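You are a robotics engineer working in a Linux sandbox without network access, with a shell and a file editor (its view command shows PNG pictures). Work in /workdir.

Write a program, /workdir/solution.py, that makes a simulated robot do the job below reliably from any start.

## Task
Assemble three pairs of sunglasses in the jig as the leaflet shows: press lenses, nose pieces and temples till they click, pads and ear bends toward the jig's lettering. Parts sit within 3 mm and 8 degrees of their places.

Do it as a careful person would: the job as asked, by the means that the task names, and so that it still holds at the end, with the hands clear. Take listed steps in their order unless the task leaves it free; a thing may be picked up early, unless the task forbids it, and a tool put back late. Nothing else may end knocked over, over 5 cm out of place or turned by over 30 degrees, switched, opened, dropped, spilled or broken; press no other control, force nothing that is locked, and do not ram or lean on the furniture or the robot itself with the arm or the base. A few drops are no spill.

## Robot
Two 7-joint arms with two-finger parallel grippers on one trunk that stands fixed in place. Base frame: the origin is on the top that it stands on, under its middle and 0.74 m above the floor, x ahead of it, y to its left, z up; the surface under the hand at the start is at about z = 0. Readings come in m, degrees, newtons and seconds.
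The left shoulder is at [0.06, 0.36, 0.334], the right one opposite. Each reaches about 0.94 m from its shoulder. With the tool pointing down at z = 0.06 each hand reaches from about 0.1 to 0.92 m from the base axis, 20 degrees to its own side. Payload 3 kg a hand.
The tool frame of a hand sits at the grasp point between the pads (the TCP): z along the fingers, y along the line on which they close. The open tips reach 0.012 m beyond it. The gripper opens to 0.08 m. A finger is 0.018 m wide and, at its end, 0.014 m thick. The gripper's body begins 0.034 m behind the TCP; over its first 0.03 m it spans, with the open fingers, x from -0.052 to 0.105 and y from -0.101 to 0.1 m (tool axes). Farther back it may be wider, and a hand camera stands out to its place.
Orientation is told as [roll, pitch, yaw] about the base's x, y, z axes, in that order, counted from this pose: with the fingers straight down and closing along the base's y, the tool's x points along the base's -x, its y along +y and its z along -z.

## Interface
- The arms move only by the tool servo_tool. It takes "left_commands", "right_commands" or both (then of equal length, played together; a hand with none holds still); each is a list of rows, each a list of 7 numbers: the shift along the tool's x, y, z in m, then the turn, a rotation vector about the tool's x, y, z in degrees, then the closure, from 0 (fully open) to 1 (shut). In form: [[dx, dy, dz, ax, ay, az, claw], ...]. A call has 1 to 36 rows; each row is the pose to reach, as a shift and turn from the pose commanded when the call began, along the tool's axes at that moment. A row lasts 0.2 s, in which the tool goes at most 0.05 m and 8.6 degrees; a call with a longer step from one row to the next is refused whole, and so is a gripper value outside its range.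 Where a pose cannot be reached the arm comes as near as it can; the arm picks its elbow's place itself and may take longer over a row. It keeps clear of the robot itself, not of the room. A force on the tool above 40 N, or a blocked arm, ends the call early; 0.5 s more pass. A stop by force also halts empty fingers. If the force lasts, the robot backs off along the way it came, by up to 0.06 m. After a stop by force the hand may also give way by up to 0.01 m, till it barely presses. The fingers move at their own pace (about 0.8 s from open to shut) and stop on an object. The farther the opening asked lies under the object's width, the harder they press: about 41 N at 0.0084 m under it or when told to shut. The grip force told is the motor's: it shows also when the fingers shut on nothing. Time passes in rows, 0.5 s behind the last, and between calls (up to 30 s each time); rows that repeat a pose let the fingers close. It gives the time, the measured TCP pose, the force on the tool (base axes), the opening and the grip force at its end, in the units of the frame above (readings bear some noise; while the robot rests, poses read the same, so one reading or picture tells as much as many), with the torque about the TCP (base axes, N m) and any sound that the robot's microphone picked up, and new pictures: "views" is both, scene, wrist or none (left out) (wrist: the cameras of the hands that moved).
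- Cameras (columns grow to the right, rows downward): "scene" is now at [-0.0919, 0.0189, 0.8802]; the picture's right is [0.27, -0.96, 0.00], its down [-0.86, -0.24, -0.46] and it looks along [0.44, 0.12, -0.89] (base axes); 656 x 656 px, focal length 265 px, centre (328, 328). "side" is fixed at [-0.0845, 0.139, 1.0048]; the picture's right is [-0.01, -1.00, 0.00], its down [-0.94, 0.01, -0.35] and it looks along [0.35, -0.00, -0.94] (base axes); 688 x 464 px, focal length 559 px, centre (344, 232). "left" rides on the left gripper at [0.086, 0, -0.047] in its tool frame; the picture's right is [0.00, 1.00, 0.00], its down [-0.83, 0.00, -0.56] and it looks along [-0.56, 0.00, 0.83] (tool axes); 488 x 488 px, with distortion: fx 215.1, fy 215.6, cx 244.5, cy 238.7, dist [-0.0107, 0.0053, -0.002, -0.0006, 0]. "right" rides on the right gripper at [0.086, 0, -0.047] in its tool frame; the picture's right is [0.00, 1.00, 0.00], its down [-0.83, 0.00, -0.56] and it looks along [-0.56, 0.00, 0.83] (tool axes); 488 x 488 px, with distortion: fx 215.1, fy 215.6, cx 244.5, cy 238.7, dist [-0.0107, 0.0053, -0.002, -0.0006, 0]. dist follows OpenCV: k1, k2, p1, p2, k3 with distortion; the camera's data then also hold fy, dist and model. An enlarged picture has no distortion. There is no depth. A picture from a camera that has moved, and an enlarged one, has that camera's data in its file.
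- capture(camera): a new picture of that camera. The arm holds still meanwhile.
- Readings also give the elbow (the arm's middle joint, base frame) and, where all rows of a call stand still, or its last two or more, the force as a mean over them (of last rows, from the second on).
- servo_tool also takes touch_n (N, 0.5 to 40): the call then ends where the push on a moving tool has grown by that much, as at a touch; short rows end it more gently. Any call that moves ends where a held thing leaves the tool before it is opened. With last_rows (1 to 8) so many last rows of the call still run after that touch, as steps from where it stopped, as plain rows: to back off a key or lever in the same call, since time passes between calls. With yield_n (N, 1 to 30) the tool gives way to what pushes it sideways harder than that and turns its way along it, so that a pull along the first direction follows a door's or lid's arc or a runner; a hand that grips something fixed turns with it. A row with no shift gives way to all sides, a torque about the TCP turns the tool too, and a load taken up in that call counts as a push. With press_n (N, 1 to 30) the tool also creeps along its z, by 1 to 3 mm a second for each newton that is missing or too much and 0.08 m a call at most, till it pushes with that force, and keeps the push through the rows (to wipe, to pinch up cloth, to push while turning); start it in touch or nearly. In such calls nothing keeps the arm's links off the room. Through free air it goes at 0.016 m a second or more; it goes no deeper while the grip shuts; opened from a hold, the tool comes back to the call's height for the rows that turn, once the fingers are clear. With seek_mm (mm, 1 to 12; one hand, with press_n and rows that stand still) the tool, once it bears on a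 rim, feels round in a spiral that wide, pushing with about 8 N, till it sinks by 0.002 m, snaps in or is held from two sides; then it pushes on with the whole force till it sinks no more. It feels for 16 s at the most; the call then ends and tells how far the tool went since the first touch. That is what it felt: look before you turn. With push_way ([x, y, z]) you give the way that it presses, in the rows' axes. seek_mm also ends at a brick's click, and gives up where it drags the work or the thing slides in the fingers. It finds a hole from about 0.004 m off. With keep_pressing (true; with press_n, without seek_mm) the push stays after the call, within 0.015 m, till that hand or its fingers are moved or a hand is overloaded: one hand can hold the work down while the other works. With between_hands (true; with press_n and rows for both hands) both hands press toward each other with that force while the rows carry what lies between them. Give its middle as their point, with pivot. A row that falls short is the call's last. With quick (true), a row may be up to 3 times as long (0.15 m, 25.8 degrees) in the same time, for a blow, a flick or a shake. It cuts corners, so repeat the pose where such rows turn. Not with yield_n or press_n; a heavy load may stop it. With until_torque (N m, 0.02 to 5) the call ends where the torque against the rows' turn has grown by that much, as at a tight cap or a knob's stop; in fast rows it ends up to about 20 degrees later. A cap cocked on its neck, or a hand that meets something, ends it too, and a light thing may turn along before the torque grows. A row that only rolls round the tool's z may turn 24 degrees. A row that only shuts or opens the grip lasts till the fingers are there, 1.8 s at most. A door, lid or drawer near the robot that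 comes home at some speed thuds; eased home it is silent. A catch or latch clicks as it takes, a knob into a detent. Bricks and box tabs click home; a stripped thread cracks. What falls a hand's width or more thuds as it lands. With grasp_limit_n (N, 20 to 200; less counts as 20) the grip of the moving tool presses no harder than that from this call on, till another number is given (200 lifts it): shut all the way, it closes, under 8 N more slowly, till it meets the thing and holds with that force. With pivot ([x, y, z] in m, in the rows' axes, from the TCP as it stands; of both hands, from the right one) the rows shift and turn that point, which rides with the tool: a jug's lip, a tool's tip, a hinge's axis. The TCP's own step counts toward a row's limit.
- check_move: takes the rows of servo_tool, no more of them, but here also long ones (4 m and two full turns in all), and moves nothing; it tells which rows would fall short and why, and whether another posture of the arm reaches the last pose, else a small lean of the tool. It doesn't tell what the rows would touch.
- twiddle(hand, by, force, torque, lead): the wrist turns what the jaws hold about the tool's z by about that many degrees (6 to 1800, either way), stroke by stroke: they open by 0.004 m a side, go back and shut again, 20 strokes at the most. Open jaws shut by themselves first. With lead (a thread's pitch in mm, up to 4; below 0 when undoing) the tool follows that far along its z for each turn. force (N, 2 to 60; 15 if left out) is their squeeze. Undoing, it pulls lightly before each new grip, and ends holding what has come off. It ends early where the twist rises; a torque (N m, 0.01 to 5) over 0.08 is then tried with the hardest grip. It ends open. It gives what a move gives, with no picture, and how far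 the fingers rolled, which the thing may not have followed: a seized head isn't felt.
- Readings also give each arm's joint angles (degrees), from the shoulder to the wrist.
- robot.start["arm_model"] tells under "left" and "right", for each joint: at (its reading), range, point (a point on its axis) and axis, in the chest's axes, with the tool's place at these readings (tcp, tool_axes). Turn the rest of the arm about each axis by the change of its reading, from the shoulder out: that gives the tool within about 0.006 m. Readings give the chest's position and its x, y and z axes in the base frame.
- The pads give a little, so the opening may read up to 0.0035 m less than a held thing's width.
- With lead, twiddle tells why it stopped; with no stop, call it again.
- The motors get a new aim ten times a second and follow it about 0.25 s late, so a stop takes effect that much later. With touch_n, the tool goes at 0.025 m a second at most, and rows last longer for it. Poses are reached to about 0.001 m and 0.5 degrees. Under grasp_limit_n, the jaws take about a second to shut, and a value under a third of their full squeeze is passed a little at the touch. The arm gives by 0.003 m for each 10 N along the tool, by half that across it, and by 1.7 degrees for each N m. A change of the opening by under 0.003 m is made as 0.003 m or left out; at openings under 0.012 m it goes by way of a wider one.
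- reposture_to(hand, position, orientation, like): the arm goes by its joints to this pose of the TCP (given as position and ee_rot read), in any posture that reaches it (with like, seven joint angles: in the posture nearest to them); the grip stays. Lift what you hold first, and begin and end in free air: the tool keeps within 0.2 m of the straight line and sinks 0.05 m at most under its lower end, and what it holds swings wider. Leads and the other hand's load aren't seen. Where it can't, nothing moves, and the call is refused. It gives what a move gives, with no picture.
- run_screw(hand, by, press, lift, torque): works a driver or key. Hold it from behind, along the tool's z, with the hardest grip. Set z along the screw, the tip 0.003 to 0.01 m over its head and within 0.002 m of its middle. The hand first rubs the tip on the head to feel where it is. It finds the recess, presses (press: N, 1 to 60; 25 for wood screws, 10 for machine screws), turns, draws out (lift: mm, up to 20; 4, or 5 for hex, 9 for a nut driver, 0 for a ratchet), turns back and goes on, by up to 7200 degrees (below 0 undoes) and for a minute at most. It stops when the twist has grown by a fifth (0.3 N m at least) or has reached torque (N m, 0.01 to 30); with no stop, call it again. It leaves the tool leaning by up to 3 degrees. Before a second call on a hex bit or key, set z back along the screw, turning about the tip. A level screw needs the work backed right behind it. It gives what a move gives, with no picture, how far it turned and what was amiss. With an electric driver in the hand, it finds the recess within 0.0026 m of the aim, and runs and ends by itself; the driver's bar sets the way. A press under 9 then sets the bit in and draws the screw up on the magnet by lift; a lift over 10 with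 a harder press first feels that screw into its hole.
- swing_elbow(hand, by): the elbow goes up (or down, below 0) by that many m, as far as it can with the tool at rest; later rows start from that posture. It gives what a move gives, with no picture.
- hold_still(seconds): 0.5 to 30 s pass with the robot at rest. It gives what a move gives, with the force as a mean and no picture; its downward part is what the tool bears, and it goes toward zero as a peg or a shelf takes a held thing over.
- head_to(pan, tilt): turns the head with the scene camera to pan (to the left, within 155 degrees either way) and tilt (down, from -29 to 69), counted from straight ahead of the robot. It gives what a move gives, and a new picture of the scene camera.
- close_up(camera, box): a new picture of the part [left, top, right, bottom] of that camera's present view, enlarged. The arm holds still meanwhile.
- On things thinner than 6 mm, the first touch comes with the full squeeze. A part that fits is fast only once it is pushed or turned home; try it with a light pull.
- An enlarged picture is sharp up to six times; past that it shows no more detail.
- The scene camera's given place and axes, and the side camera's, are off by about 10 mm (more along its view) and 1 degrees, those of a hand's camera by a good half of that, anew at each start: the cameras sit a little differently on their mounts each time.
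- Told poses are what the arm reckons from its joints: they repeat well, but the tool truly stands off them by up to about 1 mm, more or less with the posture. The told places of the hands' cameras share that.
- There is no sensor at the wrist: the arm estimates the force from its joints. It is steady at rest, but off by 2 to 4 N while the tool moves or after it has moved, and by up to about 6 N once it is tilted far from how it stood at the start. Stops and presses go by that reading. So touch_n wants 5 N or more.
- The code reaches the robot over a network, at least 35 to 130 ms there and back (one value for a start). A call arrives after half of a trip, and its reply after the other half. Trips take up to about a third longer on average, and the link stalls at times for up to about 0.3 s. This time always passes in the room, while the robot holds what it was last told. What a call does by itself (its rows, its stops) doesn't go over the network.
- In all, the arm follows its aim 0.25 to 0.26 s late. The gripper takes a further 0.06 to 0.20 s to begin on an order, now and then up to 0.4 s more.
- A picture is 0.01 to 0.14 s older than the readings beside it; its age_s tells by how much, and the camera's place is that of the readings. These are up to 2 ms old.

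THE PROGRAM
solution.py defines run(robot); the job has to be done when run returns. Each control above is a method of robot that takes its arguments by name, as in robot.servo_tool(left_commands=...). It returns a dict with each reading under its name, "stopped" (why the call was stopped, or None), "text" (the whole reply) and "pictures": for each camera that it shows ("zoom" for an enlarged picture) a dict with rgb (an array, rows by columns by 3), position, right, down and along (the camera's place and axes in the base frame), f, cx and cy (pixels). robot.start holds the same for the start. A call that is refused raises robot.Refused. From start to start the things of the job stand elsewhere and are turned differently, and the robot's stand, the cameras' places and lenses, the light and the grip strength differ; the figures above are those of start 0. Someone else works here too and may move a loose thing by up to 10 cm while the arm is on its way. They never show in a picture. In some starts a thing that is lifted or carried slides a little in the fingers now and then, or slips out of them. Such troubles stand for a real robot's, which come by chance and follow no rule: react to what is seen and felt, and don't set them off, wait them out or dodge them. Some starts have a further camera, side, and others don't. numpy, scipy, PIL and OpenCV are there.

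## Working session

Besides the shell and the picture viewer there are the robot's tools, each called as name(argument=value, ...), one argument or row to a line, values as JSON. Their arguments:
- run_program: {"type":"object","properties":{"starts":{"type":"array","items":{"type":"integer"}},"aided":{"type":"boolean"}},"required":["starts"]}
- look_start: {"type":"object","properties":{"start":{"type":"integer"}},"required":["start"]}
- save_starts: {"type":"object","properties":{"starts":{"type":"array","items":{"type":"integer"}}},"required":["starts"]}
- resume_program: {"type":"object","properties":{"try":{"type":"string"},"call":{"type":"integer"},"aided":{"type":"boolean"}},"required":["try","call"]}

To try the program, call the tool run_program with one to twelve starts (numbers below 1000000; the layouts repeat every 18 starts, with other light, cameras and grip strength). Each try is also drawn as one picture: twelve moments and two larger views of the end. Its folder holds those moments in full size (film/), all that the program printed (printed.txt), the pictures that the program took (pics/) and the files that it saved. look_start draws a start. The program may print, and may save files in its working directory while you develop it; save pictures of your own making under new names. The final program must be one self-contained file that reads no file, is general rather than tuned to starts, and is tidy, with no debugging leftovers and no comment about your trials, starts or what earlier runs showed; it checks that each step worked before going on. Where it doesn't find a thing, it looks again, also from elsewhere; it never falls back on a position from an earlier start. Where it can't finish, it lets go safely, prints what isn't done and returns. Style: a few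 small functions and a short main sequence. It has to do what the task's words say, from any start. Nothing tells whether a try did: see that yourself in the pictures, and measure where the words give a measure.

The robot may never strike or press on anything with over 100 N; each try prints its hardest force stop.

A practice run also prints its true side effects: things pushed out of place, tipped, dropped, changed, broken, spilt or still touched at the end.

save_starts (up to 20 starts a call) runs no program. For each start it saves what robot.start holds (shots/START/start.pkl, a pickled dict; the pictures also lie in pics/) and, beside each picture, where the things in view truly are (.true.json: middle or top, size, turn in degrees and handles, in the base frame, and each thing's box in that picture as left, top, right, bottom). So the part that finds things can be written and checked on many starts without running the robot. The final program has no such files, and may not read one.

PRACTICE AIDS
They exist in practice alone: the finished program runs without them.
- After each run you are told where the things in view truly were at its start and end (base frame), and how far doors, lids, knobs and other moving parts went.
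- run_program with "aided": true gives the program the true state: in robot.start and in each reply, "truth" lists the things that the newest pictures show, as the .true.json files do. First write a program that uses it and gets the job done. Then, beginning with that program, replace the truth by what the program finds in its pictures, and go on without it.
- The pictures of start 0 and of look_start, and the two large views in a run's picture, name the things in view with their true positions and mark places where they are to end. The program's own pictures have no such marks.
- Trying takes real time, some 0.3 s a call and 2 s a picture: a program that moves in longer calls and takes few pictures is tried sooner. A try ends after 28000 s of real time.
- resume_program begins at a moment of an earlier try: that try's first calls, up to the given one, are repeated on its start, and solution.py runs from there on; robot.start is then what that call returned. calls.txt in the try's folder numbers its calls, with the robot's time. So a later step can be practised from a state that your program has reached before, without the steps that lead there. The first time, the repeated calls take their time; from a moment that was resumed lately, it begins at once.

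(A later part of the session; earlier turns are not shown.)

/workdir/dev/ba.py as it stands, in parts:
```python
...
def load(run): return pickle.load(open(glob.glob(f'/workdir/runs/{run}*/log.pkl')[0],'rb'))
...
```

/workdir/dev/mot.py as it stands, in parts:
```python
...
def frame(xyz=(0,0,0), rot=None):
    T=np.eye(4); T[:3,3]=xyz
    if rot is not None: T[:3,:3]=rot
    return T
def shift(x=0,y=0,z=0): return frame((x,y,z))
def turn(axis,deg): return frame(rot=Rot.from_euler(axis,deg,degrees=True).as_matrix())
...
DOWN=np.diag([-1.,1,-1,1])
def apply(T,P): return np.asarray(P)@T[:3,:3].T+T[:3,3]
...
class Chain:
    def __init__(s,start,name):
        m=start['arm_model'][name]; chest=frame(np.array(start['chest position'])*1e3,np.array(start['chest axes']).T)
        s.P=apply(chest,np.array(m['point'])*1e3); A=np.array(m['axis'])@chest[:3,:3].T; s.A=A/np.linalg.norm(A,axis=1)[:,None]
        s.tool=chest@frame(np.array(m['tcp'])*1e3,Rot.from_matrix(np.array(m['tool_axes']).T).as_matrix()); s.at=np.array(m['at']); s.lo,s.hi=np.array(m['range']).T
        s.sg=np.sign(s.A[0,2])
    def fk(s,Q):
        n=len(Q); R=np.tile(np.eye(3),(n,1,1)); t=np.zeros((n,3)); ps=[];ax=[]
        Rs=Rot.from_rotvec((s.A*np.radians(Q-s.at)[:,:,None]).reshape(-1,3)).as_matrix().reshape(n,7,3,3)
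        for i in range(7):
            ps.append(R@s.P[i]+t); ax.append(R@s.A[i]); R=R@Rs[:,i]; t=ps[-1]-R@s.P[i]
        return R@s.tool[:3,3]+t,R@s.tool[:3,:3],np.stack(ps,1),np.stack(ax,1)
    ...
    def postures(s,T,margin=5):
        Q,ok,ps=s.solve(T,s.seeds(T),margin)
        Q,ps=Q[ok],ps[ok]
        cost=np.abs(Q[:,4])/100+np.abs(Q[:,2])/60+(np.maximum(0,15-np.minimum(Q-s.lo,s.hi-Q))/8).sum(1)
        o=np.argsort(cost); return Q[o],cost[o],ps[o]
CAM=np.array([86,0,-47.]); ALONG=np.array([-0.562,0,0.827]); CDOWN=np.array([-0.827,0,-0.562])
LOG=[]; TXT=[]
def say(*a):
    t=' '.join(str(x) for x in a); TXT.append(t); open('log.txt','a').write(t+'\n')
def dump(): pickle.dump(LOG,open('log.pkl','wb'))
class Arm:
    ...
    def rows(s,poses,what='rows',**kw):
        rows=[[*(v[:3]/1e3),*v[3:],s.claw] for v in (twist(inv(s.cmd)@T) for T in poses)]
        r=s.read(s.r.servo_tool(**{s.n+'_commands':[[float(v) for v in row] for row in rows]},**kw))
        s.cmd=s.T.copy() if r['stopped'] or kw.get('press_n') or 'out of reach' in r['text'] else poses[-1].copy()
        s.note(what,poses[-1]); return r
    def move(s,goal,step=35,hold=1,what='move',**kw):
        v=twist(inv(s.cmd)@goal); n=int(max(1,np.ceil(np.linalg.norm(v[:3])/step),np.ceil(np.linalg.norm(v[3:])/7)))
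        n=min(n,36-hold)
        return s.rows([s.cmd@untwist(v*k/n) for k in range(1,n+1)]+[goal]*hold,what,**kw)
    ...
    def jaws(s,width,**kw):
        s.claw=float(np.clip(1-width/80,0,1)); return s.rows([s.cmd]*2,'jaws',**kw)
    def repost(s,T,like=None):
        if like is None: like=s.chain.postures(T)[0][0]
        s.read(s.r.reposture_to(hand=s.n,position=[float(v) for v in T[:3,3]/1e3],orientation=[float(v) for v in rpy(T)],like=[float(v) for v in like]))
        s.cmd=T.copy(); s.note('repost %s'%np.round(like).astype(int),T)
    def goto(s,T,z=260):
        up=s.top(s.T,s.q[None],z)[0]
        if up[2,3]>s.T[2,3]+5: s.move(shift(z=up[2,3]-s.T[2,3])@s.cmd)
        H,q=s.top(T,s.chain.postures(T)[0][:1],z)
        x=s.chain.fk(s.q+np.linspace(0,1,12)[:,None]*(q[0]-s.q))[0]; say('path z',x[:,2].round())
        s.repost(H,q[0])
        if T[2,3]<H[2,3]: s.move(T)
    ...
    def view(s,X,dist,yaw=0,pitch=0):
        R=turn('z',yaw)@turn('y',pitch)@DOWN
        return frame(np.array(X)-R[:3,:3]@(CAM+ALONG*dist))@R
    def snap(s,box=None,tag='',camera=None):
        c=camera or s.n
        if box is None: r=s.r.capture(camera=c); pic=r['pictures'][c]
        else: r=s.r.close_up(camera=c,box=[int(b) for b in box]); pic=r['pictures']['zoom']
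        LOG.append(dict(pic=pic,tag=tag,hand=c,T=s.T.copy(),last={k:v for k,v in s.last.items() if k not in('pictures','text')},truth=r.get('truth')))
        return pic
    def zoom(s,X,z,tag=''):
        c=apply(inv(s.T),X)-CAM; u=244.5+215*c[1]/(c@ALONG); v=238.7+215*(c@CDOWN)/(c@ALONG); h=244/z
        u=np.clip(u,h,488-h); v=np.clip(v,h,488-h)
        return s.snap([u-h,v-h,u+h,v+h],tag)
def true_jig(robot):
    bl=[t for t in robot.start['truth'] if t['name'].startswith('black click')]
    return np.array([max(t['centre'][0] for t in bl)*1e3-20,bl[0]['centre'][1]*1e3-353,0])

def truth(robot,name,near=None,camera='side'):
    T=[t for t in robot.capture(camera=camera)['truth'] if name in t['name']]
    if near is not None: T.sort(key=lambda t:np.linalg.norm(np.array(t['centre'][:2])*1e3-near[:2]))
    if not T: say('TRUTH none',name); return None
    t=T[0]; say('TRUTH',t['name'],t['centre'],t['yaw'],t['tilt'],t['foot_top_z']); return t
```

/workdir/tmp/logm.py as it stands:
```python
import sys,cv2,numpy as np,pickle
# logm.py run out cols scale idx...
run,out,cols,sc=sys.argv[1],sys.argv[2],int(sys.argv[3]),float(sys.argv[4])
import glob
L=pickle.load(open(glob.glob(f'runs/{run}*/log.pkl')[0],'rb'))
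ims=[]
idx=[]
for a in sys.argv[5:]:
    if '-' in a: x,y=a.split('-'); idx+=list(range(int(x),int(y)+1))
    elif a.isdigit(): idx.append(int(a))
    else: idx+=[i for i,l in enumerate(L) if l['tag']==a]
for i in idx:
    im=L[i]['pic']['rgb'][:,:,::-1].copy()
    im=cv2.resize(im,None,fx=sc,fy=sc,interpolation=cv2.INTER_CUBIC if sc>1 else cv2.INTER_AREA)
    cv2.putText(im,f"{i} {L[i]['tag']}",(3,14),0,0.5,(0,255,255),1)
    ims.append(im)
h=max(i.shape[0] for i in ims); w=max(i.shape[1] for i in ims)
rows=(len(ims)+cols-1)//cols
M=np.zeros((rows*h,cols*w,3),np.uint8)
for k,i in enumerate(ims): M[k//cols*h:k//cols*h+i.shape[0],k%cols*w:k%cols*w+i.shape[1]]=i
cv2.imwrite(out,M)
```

```bash
cd /workdir; grep -v "^path" runs/012*/log.txt | sed -E 's/ err \[[^]]*\]//; s/ F \[[^]]*\] w [0-9.]+ g [0-9]+//; s/ +/ /g; s/right hand out of reach, approached as far as the arm can//' | cut -c1-300
```

```text
171.3 r move [437.1 -13. 110.7] [-0.1 0. 90.2] q [ 30 16 12 135 -7 29 -43] 
172.5 r move [437.3 -13.1 149.6] [-0.1 0. 90.2] q [ 29 11 13 135 -4 34 -44] 
174.5 r repost [ 10 -8 0 160 0 28 10] [ 433.8 -294.6 149.7] [-0.1 -0.2 -0.2] q [ 13 -8 -3 160 -1 28 11] 
175.8 r move [ 434. -293.9 69.6] [-0.2 -0.1 0.1] q [ 13 9 -3 159 1 12 10] 
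== yaw 0 right hand would fall short: row 7, 8, 9, 10, 11 (row 7: joint 4 at its end (1 is at the shoulder); short by 0.005 m and 0.0 degrees; no clear posture reaches the last pose from here; it does with the tool turned by [0.0, 30.0, 0.0] degrees about the base axes)
178.4 r move [ 355.9 -307.7 70.2] [-0.2 -0.1 0.1] q [ 13 1 -4 173 -2 6 11] 
182.8 r move [ 315.9 -314.8 69.8] [-0.1 -0.1 -0. ] q [118 18 -85 173 73 19 -39] 
184.0 r move [ 300.9 -317.5 69.7] [0.1 0.2 0.1] q [126 44 -84 174 90 44 -44] : row 3 (row 3: joint 4 at its end (1 is at the shoulder); short by 0.009 m and 0.0 degrees) 
184.8 r move [ 301.2 -317.3 68.7] [0. 0.2 0.1] q [126 44 -83 174 90 44 -45] : row 1 (row 1: joint 4 at its end (1 is at the shoulder); short by 0.009 m and 0.0 degrees) 
188.3 r move [ 433.7 -294.6 70.7] [ 0. -0.2 0. ] q [100 49 -75 152 80 48 -42] 
189.7 r move [ 433.1 -295. 149.5] [-0.1 -0.2 0. ] q [113 50 -94 154 66 56 -36] 
193.7 r repost [ 10 -8 0 160 0 28 10] [ 434.1 -294. 150.1] [ 0. 0.2 -0.3] q [ 12 -8 -2 160 0 28 10] 
195.1 r move [ 434.3 -293.9 69.5] [0.1 0. 0.2] q [ 12 9 -1 159 1 12 9] 
196.0 r move [ 434.2 -294.3 100.1] [0. 0. 0.2] q [ 12 2 -2 160 0 18 10] 
200.6 r repost [ -24 18 42 144 150 -25 -136] [ 355.7 -307.7 90.4] [-0.1 0. -0.2] q [ -27 19 46 145 147 -26 -132] 
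201.6 r repost [ -33 15 52 152 148 -22 -131] [ 316.1 -314.4 90. ] [-0.1 -0.1 -0.2] q [ -34 15 54 152 146 -22 -129] 
202.6 r repost [ -38 9 57 158 155 -18 -138] [ 276.9 -322. 89.9] [-0.1 -0.2 -0.2] q [ -41 10 60 159 152 -18 -134] 
refused 180 [ 112. -7. -91. 166. 152. -16. -131.]
refused 180 [ -63. 5. 82. 165. 159. -15. -141.]
refused 180 [ -63. 5. 82. 165. 159. -15. -141.]
203.9 r move [ 276.6 -321.9 49.8] [ 0. -0.1 -0.2] q [ -10 14 35 162 130 -10 -106] 
208.1 r move [ 434.4 -293.7 70.2] [-0.1 0. -0.2] q [ -23 33 43 129 137 -33 -127] 
212.0 r repost [ 10 -8 0 160 0 28 -80] [ 434.4 -294.1 149.4] [-0. 0.3 89.9] q [ 10 -8 0 160 0 28 -80] 
213.4 r move [ 434. -293.7 69.8] [ 0. 0.2 89.9] q [ 10 9 0 159 -1 12 -79] 
== yaw 90 right hand would fall short: row 7, 8, 9, 10, 11 (row 7: joint 4 at its end (1 is at the shoulder); short by 0.005 m and 0.0 degrees; no clear posture reaches the last pose from here)
216.0 r move [ 355.6 -307.7 70.4] [ 0. 0.2 89.9] q [ 9 1 0 173 -2 7 -78] 
220.2 r move [ 315.3 -314.6 70.3] [ 0. 0.2 89.9] q [ 119 19 -86 173 73 20 -128] 
221.4 r move [ 300.2 -317.9 70. ] [-0.1 0. 90. ] q [ 127 44 -84 174 90 43 -134] : row 3 (row 3: joint 4 at its end (1 is at the shoulder); short by 0.009 m and 0.0 degrees) 
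222.2 r move [ 300.5 -317.4 69.3] [-0.1 0. 90.1] q [ 126 44 -83 174 90 43 -135] : row 1 (row 1: joint 4 at its end (1 is at the shoulder); short by 0.009 m and 0.0 degrees) 
225.7 r move [ 434.2 -294.3 69.1] [ 0.1 0.1 90.1] q [ 100 50 -74 152 80 48 -132] 
227.1 r move [ 433.8 -294.7 149.3] [ 0.1 0.1 90. ] q [ 113 50 -94 154 66 56 -125] 
230.8 r repost [ 10 -8 0 160 0 28 -80] [ 434.1 -293.9 150.1] [ 0.2 0.1 90. ] q [ 10 -8 0 160 0 28 -80] 
232.3 r move [ 434.2 -293.7 69.9] [-0.1 0.1 90.1] q [ 10 9 0 159 0 12 -80] 
233.3 r move [ 434. -293.7 100.2] [-0.1 0.1 90. ] q [ 10 2 0 160 0 18 -80] 
237.5 r repost [ 44 18 -42 144 -150 -25 66] [ 354.9 -308.5 89.9] [-0.1 -0.1 89.8] q [ 46 19 -45 145 -148 -25 64] 
238.6 r repost [ 53 15 -52 152 -148 -22 61] [ 315.6 -315. 90.1] [-0.2 -0.1 89.8] q [ 54 14 -54 152 -147 -22 60] 
239.5 r repost [ 58 9 -57 158 -155 -18 67] [ 276.7 -321.8 89.9] [-0.2 -0.1 89.8] q [ 60 9 -59 159 -153 -18 66] 
refused 180 [ -92. -7. 91. 166. -152. -16. 61.]
refused 180 [ 83. 5. -82. 165. -159. -15. 71.]
refused 180 [ 83. 5. -82. 165. -159. -15. 71.]
240.8 r move [ 276.7 -322. 50. ] [-0.1 0. 89.9] q [ 29 14 -35 162 -131 -10 37] 
245.0 r move [ 434.4 -294.2 69.8] [-0.1 0. 89.8] q [ 43 33 -43 130 -137 -33 58] 
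251.1 r repost [ 10 -8 0 160 0 28 -170] [ 434.3 -293.9 149.7] [ 0.1 0.2 179.9] q [ 13 -8 -4 160 -1 28 -169] 
252.4 r move [ 434. -294.1 70.2] [ 0.1 0.2 179.9] q [ 13 8 -3 159 2 12 -171] 
== yaw 180 right hand would fall short: row 6, 7, 8, 9, 10, 11 (row 6: joint 4, 7 at its end (1 is at the shoulder); short by 0.007 m and 0.0 degrees; another posture of the arm reaches the last pose)
255.0 r move [ 355.8 -307.9 70.4] [ 0.1 0.2 179.9] q [ 13 1 -3 173 -1 6 -169] 
258.2 r move [ 322.7 -313.1 70.2] [ 0. -0.1 179.9] q [ 117 10 -88 174 58 11 -209] : row 4 (row 4: joint 4, 7 at its end (1 is at the shoulder); short by 0.007 m and 0.0 degrees) 
258.9 r move [ 322.2 -313.3 70. ] [ 0. -0.2 179.9] q [ 117 10 -88 174 58 11 -209] : row 1 (row 1: joint 4, 7 at its end (1 is at the shoulder); short by 0.009 m and 0.0 degrees) 
259.7 r move [ 322.3 -313.3 70. ] [ 0. -0.2 179.9] q [ 117 10 -88 174 58 11 -209] : row 1 (row 1: joint 4, 7 at its end (1 is at the shoulder); short by 0.009 m and 0.0 degrees) 
262.8 r move [ 433.7 -294.3 69.4] [ 0. -0.2 179.9] q [ 72 17 -52 156 45 19 -202] 
265.3 r repost [ 10 -8 0 160 0 28 -170] [ 433.9 -294.4 150.5] [ 0.1 0.1 179.8] q [ 11 -8 -2 160 -1 28 -169] 
266.7 r move [ 434.1 -294.3 70.3] [ 0.1 0. 179.9] q [ 11 9 -1 159 1 12 -170] 
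267.6 r move [ 433.9 -294.3 99.8] [ 0.1 0.1 179.9] q [ 11 2 -1 160 0 18 -170] 
271.9 r repost [ 44 18 -42 144 -150 -25 -24] [ 355.4 -308.2 90.2] [ -0.2 0.2 -179.9] q [ 46 18 -44 144 -148 -25 -26] 
273.0 r repost [ 53 15 -52 152 -148 -22 -29] [ 315.9 -314.9 89.9] [ -0.2 0.3 -179.9] q [ 53 14 -52 152 -147 -22 -29] 
273.9 r repost [ 58 9 -57 158 -155 -18 -23] [ 276.8 -321.6 89.9] [ -0.2 0.3 -179.9] q [ 59 9 -58 159 -154 -18 -24] 
refused 180 [ -92. -7. 91. 166. -152. -16. -29.]
refused 180 [112. -7. -91. 166. 152. -16. 49.]
refused 180 [-63. 5. 82. 165. 159. -15. 39.]
275.2 r move [ 276.6 -321.5 50.3] [ 0.1 -0. -179.8] q [ 30 14 -34 161 -133 -11 -50] 
279.4 r move [ 434.4 -294.3 70.3] [ 0.1 -0. -179.8] q [ 43 33 -43 129 -137 -33 -33] 
283.4 r repost [ 10 -16 0 158 0 38 10] [ 434. -294.4 199.4] [0. 0. 0.2] q [ 10 -16 0 158 0 38 10] 
260 [[ 10. -41. 0. 167. -0. 54. 10.]]
330 [[ 10. -47. 0. 160. -0. 67. 10.]]
400 [[ 10. -48. 0. 150. -0. 78. 10.]]
```

```bash
cd /workdir
cat > solution.py <<'EOF'
import sys; sys.path.insert(0,'/workdir/dev')
from mot import *
def run(robot):
    try: main(robot)
    finally: dump()
def hand(A,tag,z=10,k=2.0): A.zoom(apply(A.T,[0,0,z]),k,tag)
def main(robot):
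    S=pickle.load(open('/workdir/shots/7/start.pkl','rb'))
    L, R = Arm(robot, 'left',S), Arm(robot, 'right',S)
    J=np.array([365,20,0.]); R.claw=1
    R.move(shift(z=80)@R.cmd); R.goto(shift(480,-520,400)@DOWN)
    A=L
    for k,(c,yaw,row) in enumerate((((254,-345),199,-72),((143,-162),224,0))):
        F=shift(*c,0)@turn('z',yaw)@shift(5.8,0,0)
        G=turn('z',-17.6)@shift(-8,-4.05,14)@DOWN
        A.jaws(32)
        try: A.goto(F@shift(z=20)@G,130)
        except robot.Refused: say('REFUSED'); continue
        hand(A,'n_over')
        A.move(F@G,step=5,touch_n=5); A.jaws(0,grasp_limit_n=20); hand(A,'n_shut')
        A.move(shift(z=40)@A.cmd); hand(A,'n_lift',k=4)
        N=shift(J[0]+row+8,J[1],13+6.4)
        A.goto(N@shift(z=8)@G,130); hand(A,'n_above',k=4)
        A.move(N@G@shift(z=3),step=1,touch_n=5); hand(A,'n_in',k=4); truth(robot,'nose',A.T[:3,3],camera='left')
        if k==0:
            for f in (8,14,20,26):
                r=A.rows([A.cmd]*6,press_n=f)
                if 'snap' in r['text']: break
            A.jaws(30); A.move(shift(z=30)@A.cmd)
        else:
            A.jaws(30); A.move(shift(z=30)@A.cmd); hand(A,'n_left',k=3); truth(robot,'nose',A.T[:3,3],camera='left')
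            A.jaws(0); G=shift(0,0,12)@DOWN
            A.move(N@shift(z=16)@G); A.move(N@shift(z=6)@G,step=1,touch_n=5)
            for f in (8,14,20,26,30):
                r=A.rows([A.cmd]*6,press_n=f)
                if 'snap' in r['text']: break
            A.move(shift(z=30)@A.cmd)
        hand(A,'n_done',k=2); truth(robot,'nose',A.T[:3,3],camera='left')
    L.goto(shift(300,420,480)@DOWN)
    R.jaws(24)
    F=shift(J[0]-60,J[1]+347,119)@turn('z',-90)@turn('y',-3); G=turn('z',180)@DOWN
    R.goto(shift(400,100,260)@turn('z',90)@DOWN)
    R.goto(F@shift(z=50)@G,200); R.move(F@G,step=10,touch_n=5); hand(R,'t_down',50,1.5)
    R.jaws(0,grasp_limit_n=200); hand(R,'t_shut',50,1.5)
    R.move(shift(z=50)@R.cmd,step=5); hand(R,'t_lift',50,1.5);hand(R,'t_lift',110,6)
    X=np.array([380,-20,400.])
    R.move(shift(0,-120,20)@R.cmd); R.goto(frame(X)@turn('z',180)@DOWN,250)
    L.goto(L.view(X-[0,0,80],200,-90,-50))
    for yaw in (180,135,90):
        R.goto(frame(X)@turn('z',yaw)@DOWN)
        for z,k in ((50,2),(105,6),(60,6),(-10,5)):
            L.zoom(X-[0,0,z],k,f'temple{yaw}'); LOG[-1]['other']=R.T.copy()
        hand(R,f'own{yaw}',110,6)
    L.goto(shift(300,420,480)@DOWN)
EOF
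```

```text
(no output)
```

resume_program(
  try="009_start7",
  call=170,
  aided=true,
)

```text
start 7: the program crashed; ended at 219 s after 39 calls; force stops 1, the hardest at 40 N; side effects: none; picture: runs/013_start7/film.png
truly, at the start (base frame, m): black sunglass front middle [0.193, 0.278, 0.006], turned 71.0 degrees; red sunglass front middle [0.348, 0.229, 0.024], turned 162.0 degrees; cream sunglass front middle [0.326, 0.001, 0.019], turned -19.0 degrees; square green lens middle [0.293, -0.14, 0.024], turned -90.0 degrees; black click-in temple middle [0.385, 0.373, 0.078], turned 180.0 degrees; square green lens middle [0.296, -0.205, 0.024], turned -90.0 degrees; black click-in temple middle [0.345, 0.373, 0.078], turned 180.0 degrees; nose piece middle [0.254, -0.345, 0.005], turned 109.0 degrees; round brown lens middle [0.437, -0.14, 0.024], turned -90.0 degrees; red click-in temple middle [0.305, 0.373, 0.078], turned 180.0 degrees; round brown lens middle [0.437, -0.212, 0.024], turned -90.0 degrees; red click-in temple middle [0.265, 0.373, 0.078], turned 180.0 degrees; nose piece middle [0.143, -0.162, 0.005], turned 134.0 degrees; oval blue lens middle [0.365, -0.14, 0.024], turned -90.0 degrees; cream click-in temple middle [0.465, 0.373, 0.078], turned 180.0 degrees; oval blue lens middle [0.369, -0.221, 0.024], turned -83.0 degrees
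truly, at the end (base frame, m): black sunglass front middle [0.437, 0.02, 0.019], turned -90.0 degrees; red sunglass front middle [0.365, 0.02, 0.019], turned -90.0 degrees; cream sunglass front middle [0.293, 0.02, 0.019], turned -90.0 degrees; square green lens middle [0.437, -0.013, 0.016], turned -90.0 degrees; black click-in temple middle [0.385, 0.373, 0.078], turned 180.0 degrees; square green lens middle [0.296, -0.205, 0.024], turned -90.0 degrees; black click-in temple middle [0.345, 0.373, 0.078], turned 180.0 degrees; nose piece middle [0.254, -0.345, 0.005], turned 109.0 degrees; round brown lens middle [0.365, -0.013, 0.016], turned -91.0 degrees; red click-in temple middle [0.305, 0.373, 0.078], turned 180.0 degrees; round brown lens middle [0.437, -0.212, 0.024], turned -90.0 degrees; red click-in temple middle [0.265, 0.373, 0.078], turned 180.0 degrees; nose piece middle [0.367, 0.02, 0.024], turned -91.0 degrees; oval blue lens middle [0.293, -0.013, 0.016], turned -90.0 degrees; cream click-in temple middle [0.465, 0.373, 0.078], turned 180.0 degrees; oval blue lens middle [0.369, -0.221, 0.024], turned -83.0 degrees
Traceback (most recent call last):
  File "solution.py", line 4, in run
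    try: main(robot)
         ~~~~^^^^^^^
  File "solution.py", line 43, in main
    R.goto(F@shift(z=50)@G,200); R.move(F@G,step=10,touch_n=5); hand(R,'t_down',50,1.5)
    ~~~~~~^^^^^^^^^^^^^^^^^^^^^
  File "/workdir/dev/mot.py", line 94, in goto
    s.repost(H,q[0])
    ~~~~~~~~^^^^^^^^
  File "/workdir/dev/mot.py", line 87, in repost
    s.read(s.r.reposture_to(hand=s.n,position=[float(v) for v in T[:3,3]/1e3],orientation=[float(v) for v in rpy(T)],like=[float(v) for v in like]))
           ~~~~~~~~~~~~~~~~^^^^^^^^^^^^^^^^^^^^^^^^^^^^^^^^^^^^^^^^^^^^^^^^^^^^^^^^^^^^^^^^^^^^^^^^^^^^^^^^^^^^^^^^^^^^^^^^^^^^^^^^^^^^^^^^^^^^^^^^
Refused: it found no way there; nothing moved
```

```bash
cd /workdir; cat runs/013*/log.txt | sed -E 's/ err \[[^]]*\]//; s/ +/ /g' | cut -c1-220;  python tmp/logm.py 013 tmp/a.png 4 0.7 0-6
```

```text
171.3 r move [437.1 -13. 110.7] [-0.1 0. 90.2] F [-0.3 0.3 0.8] w 0.0 g 0 q [ 30 16 12 135 -7 29 -43] 
173.1 r move [437.2 -13.2 259.5] [-0.1 0. 90.2] F [-2. -0.3 0.1] w 0.0 g 0 q [ 28 -1 14 131 0 50 -48] 
path z [259. 272. 286. 299. 312. 325. 338. 351. 363. 376. 388. 400.]
175.3 r repost [-21 -19 0 129 0 70 -21] [ 479.5 -520.6 400.4] [0.1 0. 0. ] F [-0.5 0.1 -0.2] w 0.0 g 0 q [-20 -20 -1 129 0 70 -21] 
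176.8 l jaws [300.3 420. 480.1] [0. 0. 0.] F [ 0.6 -1.2 -0.2] w 31.9 g 0 q [-14 -56 0 142 0 94 -14] 
path z [480. 488. 488. 480. 463. 438. 405. 363. 314. 258. 197. 130.]
REFUSED
177.9 l jaws [300.3 420. 480.1] [0. 0. 0.] F [ 0.5 -1.2 -0.1] w 31.9 g 0 q [-14 -56 0 142 0 94 -14] 
path z [480. 466. 447. 425. 399. 369. 335. 299. 260. 218. 175. 130.]
181.3 l repost [ 81 15 0 132 0 32 -73] [ 143.8 -159.6 129.7] [ -0.2 0.2 -153.8] F [-0.7 -0.4 0.3] w 31.9 g 0 q [ 82 15 -1 132 0 33 -73] 
182.7 l move [ 144.4 -158.8 34.3] [ -0.2 0.1 -153.7] F [ 0.2 -0.4 0. ] w 31.9 g 0 q [ 80 29 0 130 -1 21 -72] 
184.3 l move [ 144.2 -158.9 13.9] [ -0.2 0.1 -153.7] F [-0.7 -0.5 -2.1] w 31.9 g 0 q [ 80 32 1 129 -1 19 -72] 
186.0 l jaws [ 144.2 -158.9 14. ] [ -0.2 0.1 -153.7] F [-0.7 -0.3 -2.3] w 19.0 g 18 q [ 80 32 1 129 -1 19 -72] 
187.2 l move [ 144.3 -159. 54.3] [ -0.2 0.1 -153.7] F [-1.2 0.8 -1.4] w 19.0 g 18 q [ 80 26 1 131 -1 23 -72] 
188.7 l move [ 144.5 -158.9 129.6] [ 0. 0. -153.7] F [-2.3 -1.1 -1. ] w 19.0 g 18 q [ 80 15 1 132 0 32 -73] 
path z [130. 130. 130. 130. 130. 130. 130. 130. 130. 130. 130. 130.]
191.9 l repost [ 48 6 0 146 0 28 31] [364.2 18.6 130.4] [ -0.2 0.1 -18. ] F [ 0.6 0.5 -3.9] w 19.0 g 18 q [ 52 6 -4 146 1 28 29] 
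193.2 l move [363.7 18.8 41.7] [ -0.2 0.1 -17.5] F [ 0. -0.7 -1.4] w 19.0 g 17 q [ 48 21 0 144 1 15 30] 
195.9 l move [364.1 18.6 34.1] [ -0.2 0.1 -17.5] F [ 0.5 -0.9 -1.1] w 19.0 g 17 q [ 48 23 0 144 1 14 30] the force on the tool changed by as much as w
TRUTH nose piece [0.367, 0.02, 0.025] -91.0 1 [0.02, 0.031]
197.1 l jaws [364.2 18.6 34. ] [ -0.2 0.1 -17.5] F [ 0.5 -0.9 -1.7] w 30.0 g 0 q [ 48 23 0 144 1 14 30] 
198.1 l move [363.9 18. 63.6] [ -0.2 0.1 -17.5] F [ 0.2 -0.8 -1.7] w 30.0 g 0 q [ 48 17 0 145 1 18 30] 
TRUTH nose piece [0.367, 0.02, 0.025] -91.0 0 [0.02, 0.03]
200.3 l jaws [363.9 18. 63.7] [ -0.2 0.1 -17.5] F [-0.6 0.6 -1.2] w 0.0 g 3 q [ 48 17 0 145 1 18 30] 
201.7 l move [373.6 19.8 47. ] [ 0. -0.2 -0.2] F [-1.2 0.5 -2.6] w 0.0 g 4 q [ 52 21 -4 143 4 16 44] 
203.6 l move [373.4 20.1 42.6] [ 0. -0.2 -0.2] F [ 0.2 -0.7 0.2] w 0.0 g 4 q [ 52 22 -3 143 4 15 44] the force on the tool changed by as much as w
205.6 l rows [373.9 19.1 42.4] [-0.2 -0.3 -0.2] F [ 0. -1.3 8.8] w 0.0 g 4 q [ 51 22 -3 143 4 15 44] 
207.3 l rows [374.1 19.1 42.2] [-0.2 -0.3 -0.2] F [-1.3 0.4 13.8] w 0.0 g 3 q [ 51 22 -3 143 4 15 44] 
209.1 l rows [373.9 19.5 41. ] [-0.2 -0.3 -0.2] F [-3.5 2.9 20.3] w 0.0 g 4 q [ 51 22 -3 143 4 15 44] heard: snap 
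210.0 l move [372.8 20.3 62.5] [ 0. -0.2 -0.2] F [ 0. -0.5 -1. ] w 0.0 g 3 q [ 52 18 -4 144 3 18 45] 
TRUTH nose piece [0.367, 0.02, 0.024] -91.0 0 [0.019, 0.029]
212.1 l move [373.6 18.9 260.3] [ 0. -0.2 -0.2] F [ 0.2 -0.4 -1.2] w 0.0 g 3 q [ 51 -9 -4 140 -1 48 48] 
path z [260. 287. 312. 337. 360. 382. 403. 422. 439. 455. 468. 480.]
214.8 l repost [-14 -56 0 142 0 94 -14] [300. 419.8 480.2] [-0.1 -0.2 -0.3] F [ 0. 1.6 -1.7] w 0.0 g 4 q [-14 -56 0 142 0 94 -14] 
216.1 r jaws [ 479.8 -520. 400.2] [ 0.1 -0.1 -0.1] F [-0.6 0. 0.1] w 23.9 g 0 q [-20 -20 -1 129 0 70 -21] 
path z [401. 391. 380. 369. 357. 345. 332. 319. 305. 290. 275. 260.]
219.0 r repost [ 54 9 0 119 0 53 -36] [399.7 100.4 260.3] [ 0. 0. 89.8] F [-0.3 -1. -0.1] w 23.9 g 0 q [ 50 9 4 119 -1 53 -36] 
path z [260. 260. 259. 257. 253. 249. 243. 236. 228. 219. 210. 200.]
```

View /workdir/tmp/a.png

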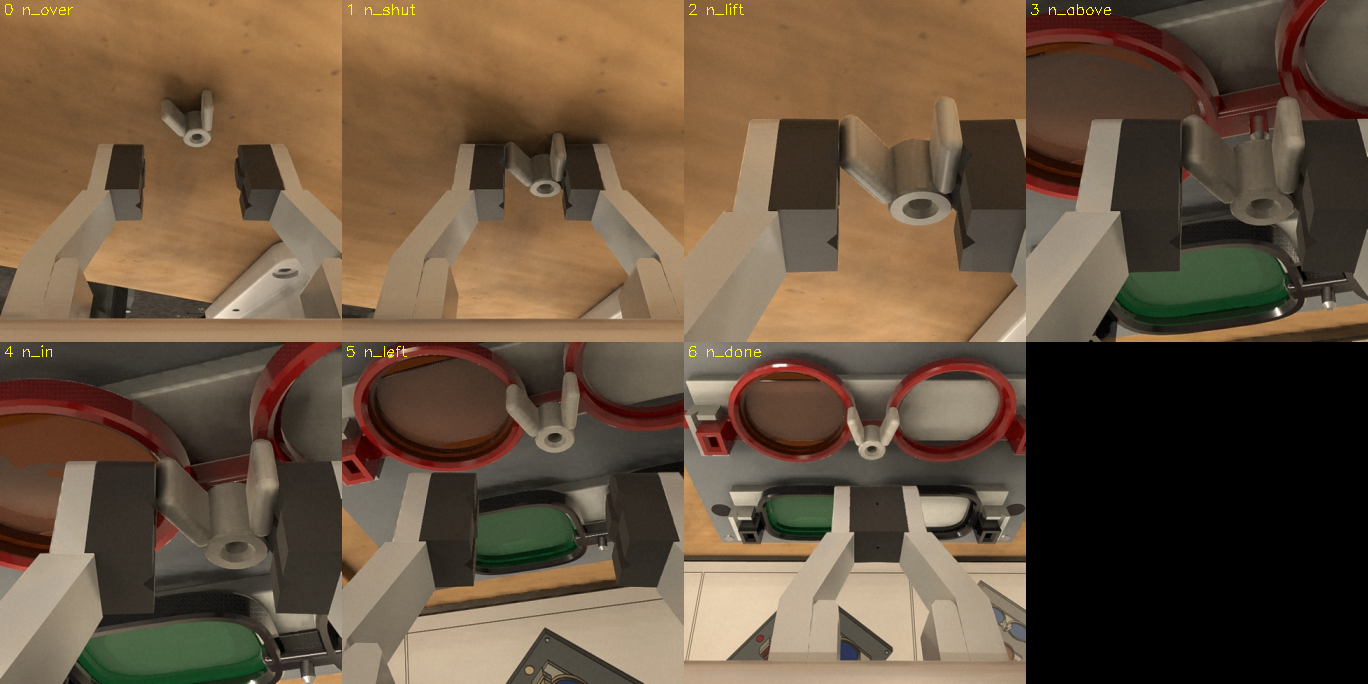

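```bash
cd /workdir
tail -n 6 runs/013*/calls.txt; cat > solution.py <<'EOF'
import sys; sys.path.insert(0,'/workdir/dev')
from mot import *
def run(robot):
    try: main(robot)
    finally: dump()
def hand(A,tag,z=10,k=2.0): A.zoom(apply(A.T,[0,0,z]),k,tag)
def main(robot):
    S=pickle.load(open('/workdir/shots/7/start.pkl','rb'))
    L, R = Arm(robot, 'left',S), Arm(robot, 'right',S)
    J=np.array([365,20,0.]); L.claw=1
    L.goto(shift(350,360,700)@DOWN)
    R.jaws(24)
    F=shift(J[0]-60,J[1]+347,119)@turn('z',-90)@turn('y',-3); G=turn('z',180)@DOWN
    R.goto(F@shift(z=50)@G,200); R.move(F@G,step=10,touch_n=5); hand(R,'t_down',50,1.5)
    R.jaws(0,grasp_limit_n=200); hand(R,'t_shut',50,1.5)
    R.move(shift(z=50)@R.cmd,step=5); hand(R,'t_lift',50,1.5);hand(R,'t_lift',110,6)
    X=np.array([380,-20,400.])
    R.move(shift(0,-120,20)@R.cmd); R.goto(frame(X)@turn('z',180)@DOWN,250)
    L.jaws(80); L.goto(shift(400,330,420)@DOWN); L.goto(L.view(X-[0,0,80],200,-90,-50))
    for yaw in (180,135,90):
        R.goto(frame(X)@turn('z',yaw)@DOWN)
        for z,k in ((50,2),(105,6),(60,6),(-10,5)):
            L.zoom(X-[0,0,z],k,f'temple{yaw}'); LOG[-1]['other']=R.T.copy()
        hand(R,f'own{yaw}',110,6)
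    L.goto(shift(400,330,420)@DOWN); L.goto(shift(350,360,700)@DOWN)
EOF
```

```text
202 210.1 s close_up
203 210.1 s capture
204 212.1 s servo_tool
205 214.8 s reposture_to
206 216.1 s servo_tool
207 219.0 s reposture_to
```

resume_program(
  try="013_start7",
  call=209,
  aided=true,
)

```text
refused: call: 1 to 207 in that try
```

resume_program(
  try="013_start7",
  call=207,
  aided=true,
)

```text
start 7: the program ran to its end; ended at 257 s after 37 calls; force stops 1, the hardest at 40 N; side effects: sun red temple is still touched; picture: runs/014_start7/film.png
truly, at the start (base frame, m): black sunglass front middle [0.193, 0.278, 0.006], turned 71.0 degrees; red sunglass front middle [0.348, 0.229, 0.024], turned 162.0 degrees; cream sunglass front middle [0.326, 0.001, 0.019], turned -19.0 degrees; square green lens middle [0.293, -0.14, 0.024], turned -90.0 degrees; black click-in temple middle [0.385, 0.373, 0.078], turned 180.0 degrees; square green lens middle [0.296, -0.205, 0.024], turned -90.0 degrees; black click-in temple middle [0.345, 0.373, 0.078], turned 180.0 degrees; nose piece middle [0.254, -0.345, 0.005], turned 109.0 degrees; round brown lens middle [0.437, -0.14, 0.024], turned -90.0 degrees; red click-in temple middle [0.305, 0.373, 0.078], turned 180.0 degrees; round brown lens middle [0.437, -0.212, 0.024], turned -90.0 degrees; red click-in temple middle [0.265, 0.373, 0.078], turned 180.0 degrees; nose piece middle [0.143, -0.162, 0.005], turned 134.0 degrees; oval blue lens middle [0.365, -0.14, 0.024], turned -90.0 degrees; cream click-in temple middle [0.465, 0.373, 0.078], turned 180.0 degrees; oval blue lens middle [0.369, -0.221, 0.024], turned -83.0 degrees
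truly, at the end (base frame, m): black sunglass front middle [0.437, 0.02, 0.019], turned -90.0 degrees; red sunglass front middle [0.365, 0.02, 0.019], turned -90.0 degrees; cream sunglass front middle [0.293, 0.02, 0.019], turned -90.0 degrees; square green lens middle [0.437, -0.013, 0.016], turned -90.0 degrees; black click-in temple middle [0.385, 0.373, 0.078], turned 180.0 degrees; square green lens middle [0.296, -0.205, 0.024], turned -90.0 degrees; black click-in temple middle [0.345, 0.373, 0.078], turned 180.0 degrees; nose piece middle [0.254, -0.345, 0.005], turned 109.0 degrees; round brown lens middle [0.365, -0.013, 0.016], turned -91.0 degrees; red click-in temple middle [0.38, -0.014, 0.359], turned -180.0 degrees; round brown lens middle [0.437, -0.212, 0.024], turned -90.0 degrees; red click-in temple middle [0.265, 0.373, 0.078], turned 180.0 degrees; nose piece middle [0.368, 0.02, 0.024], turned -90.0 degrees; oval blue lens middle [0.293, -0.013, 0.016], turned -90.0 degrees; cream click-in temple middle [0.465, 0.373, 0.078], turned 180.0 degrees; oval blue lens middle [0.369, -0.221, 0.024], turned -83.0 degrees
```

```bash
cd /workdir; cat runs/014*/log.txt | grep -v ^path| sed -E 's/ err \[[^]]*\]//; s/ +/ /g' | cut -c1-200 | sed -n 3,8p;  python tmp/logm.py 014 tmp/a.png 5 0.62 0 2-10 12 14-18
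```

```text
224.6 r repost [ 72 53 0 56 -1 74 -18] [304.7 369.6 200.3] [ 0.2 2.8 90.1] F [-0.3 -0.7 -0.1] w 23.9 g 0 q [ 70 53 2 56 -3 74 -18] 
225.5 r move [304.7 369.5 169. ] [ 0.2 2.8 90.1] F [-1. -0.4 0.4] w 23.9 g 0 q [ 70 54 2 58 -3 70 -17] 
228.3 r move [305.2 366.2 118.8] [ 0.2 2.8 90.1] F [-0.8 -0.5 1.6] w 23.9 g 0 q [ 70 57 3 60 -3 65 -17] 
229.7 r jaws [305.2 366.2 118.8] [ 0.2 2.8 90.1] F [-0.7 -0.4 1.8] w 4.6 g 37 q [ 70 57 3 60 -3 65 -17] 
232.7 r move [305.3 367.2 168.9] [ 0.2 2.8 90.1] F [ 0.1 0. -0.5] w 4.6 g 37 q [ 70 54 3 59 -3 70 -17] 
234.4 r move [305.2 246.8 188.8] [ 0. 3.2 90.1] F [-1.3 0.8 0. ] w 4.6 g 37 q [ 67 29 1 99 -2 55 -21] 
```

View /workdir/tmp/a.png

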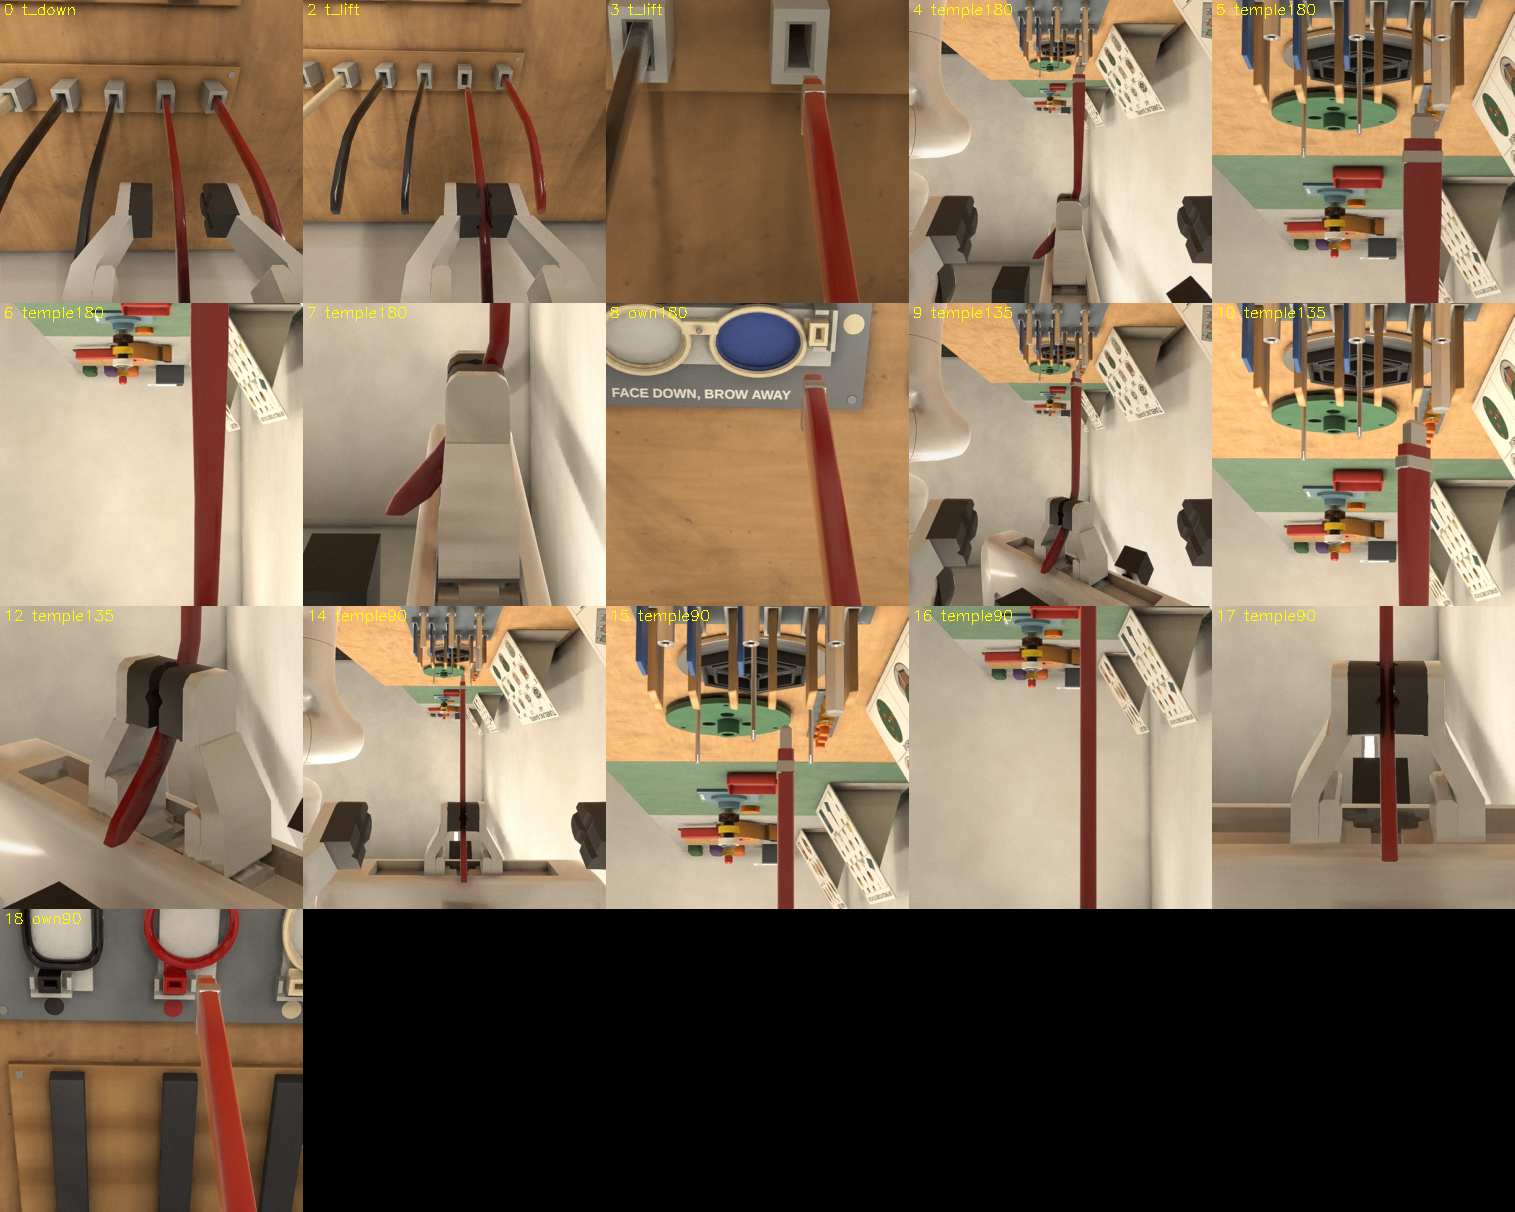

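```bash
cd /workdir
cat > solution.py <<'EOF'
import sys; sys.path.insert(0,'/workdir/dev')
from mot import *
def run(robot):
    try: main(robot)
    finally:
        for l in LOG: l['pic']['jpg']=cv2.imencode('.png',l['pic'].pop('rgb'))[1]; l['last']={k:v for k,v in l['last'].items() if k not in('truth','arm_model')}
        dump()
def go(A,T):
    try: A.repost(T)
    except A.r.Refused:
        say('split'); q=A.chain.postures(T)[0][0]; m=(q+A.q)/2; x,R,_,_=A.chain.fk(m[None]); A.repost(frame(x[0],R[0]),m); A.repost(T,q)
def park(A): go(A,shift(350,-360*A.chain.sg,700)@DOWN)
def cam_at(c,yaw,pitch):
    R=turn('z',yaw)@turn('y',pitch)@DOWN
    return frame(np.array(c)-R[:3,:3]@CAM)@R
def main(robot):
    L, R = Arm(robot, 'left'), Arm(robot, 'right')
    J=true_jig(robot); say('J',J)
    for A in (L,R): A.move(shift(z=450-A.T[2,3])@A.cmd)
    park(L); park(R)
    for A in (R,L):
        sg=A.chain.sg
        go(A,cam_at([450,-100*sg,560],0,34)); A.snap([0,0,488,488],'over')
        for yaw,pitch in [(0,34),(-30,0),(60,5),(150,10),(60,-12)]:
            T=A.view(J+[0,0,13],290,yaw*sg,pitch)
            if not len(A.chain.postures(T)[0]): say('skip'); continue
            go(A,T); A.snap([94,70,394,370],'jig')
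        A.jaws(30); A.snap([144,260,344,460],'finger'); A.jaws(80)
        for dy in (-330,-110,110,330):
            if (J[1]+dy<30)!=(sg>0): continue
            go(A,cam_at(J+[40,dy,400],0,34))
            for v in (86,208,330):
                for u in (62,183,305,426): A.snap([u-62,v-62,u+62,v+62],f'tile{dy}')
        park(A)
EOF
```

```text
(no output)
```

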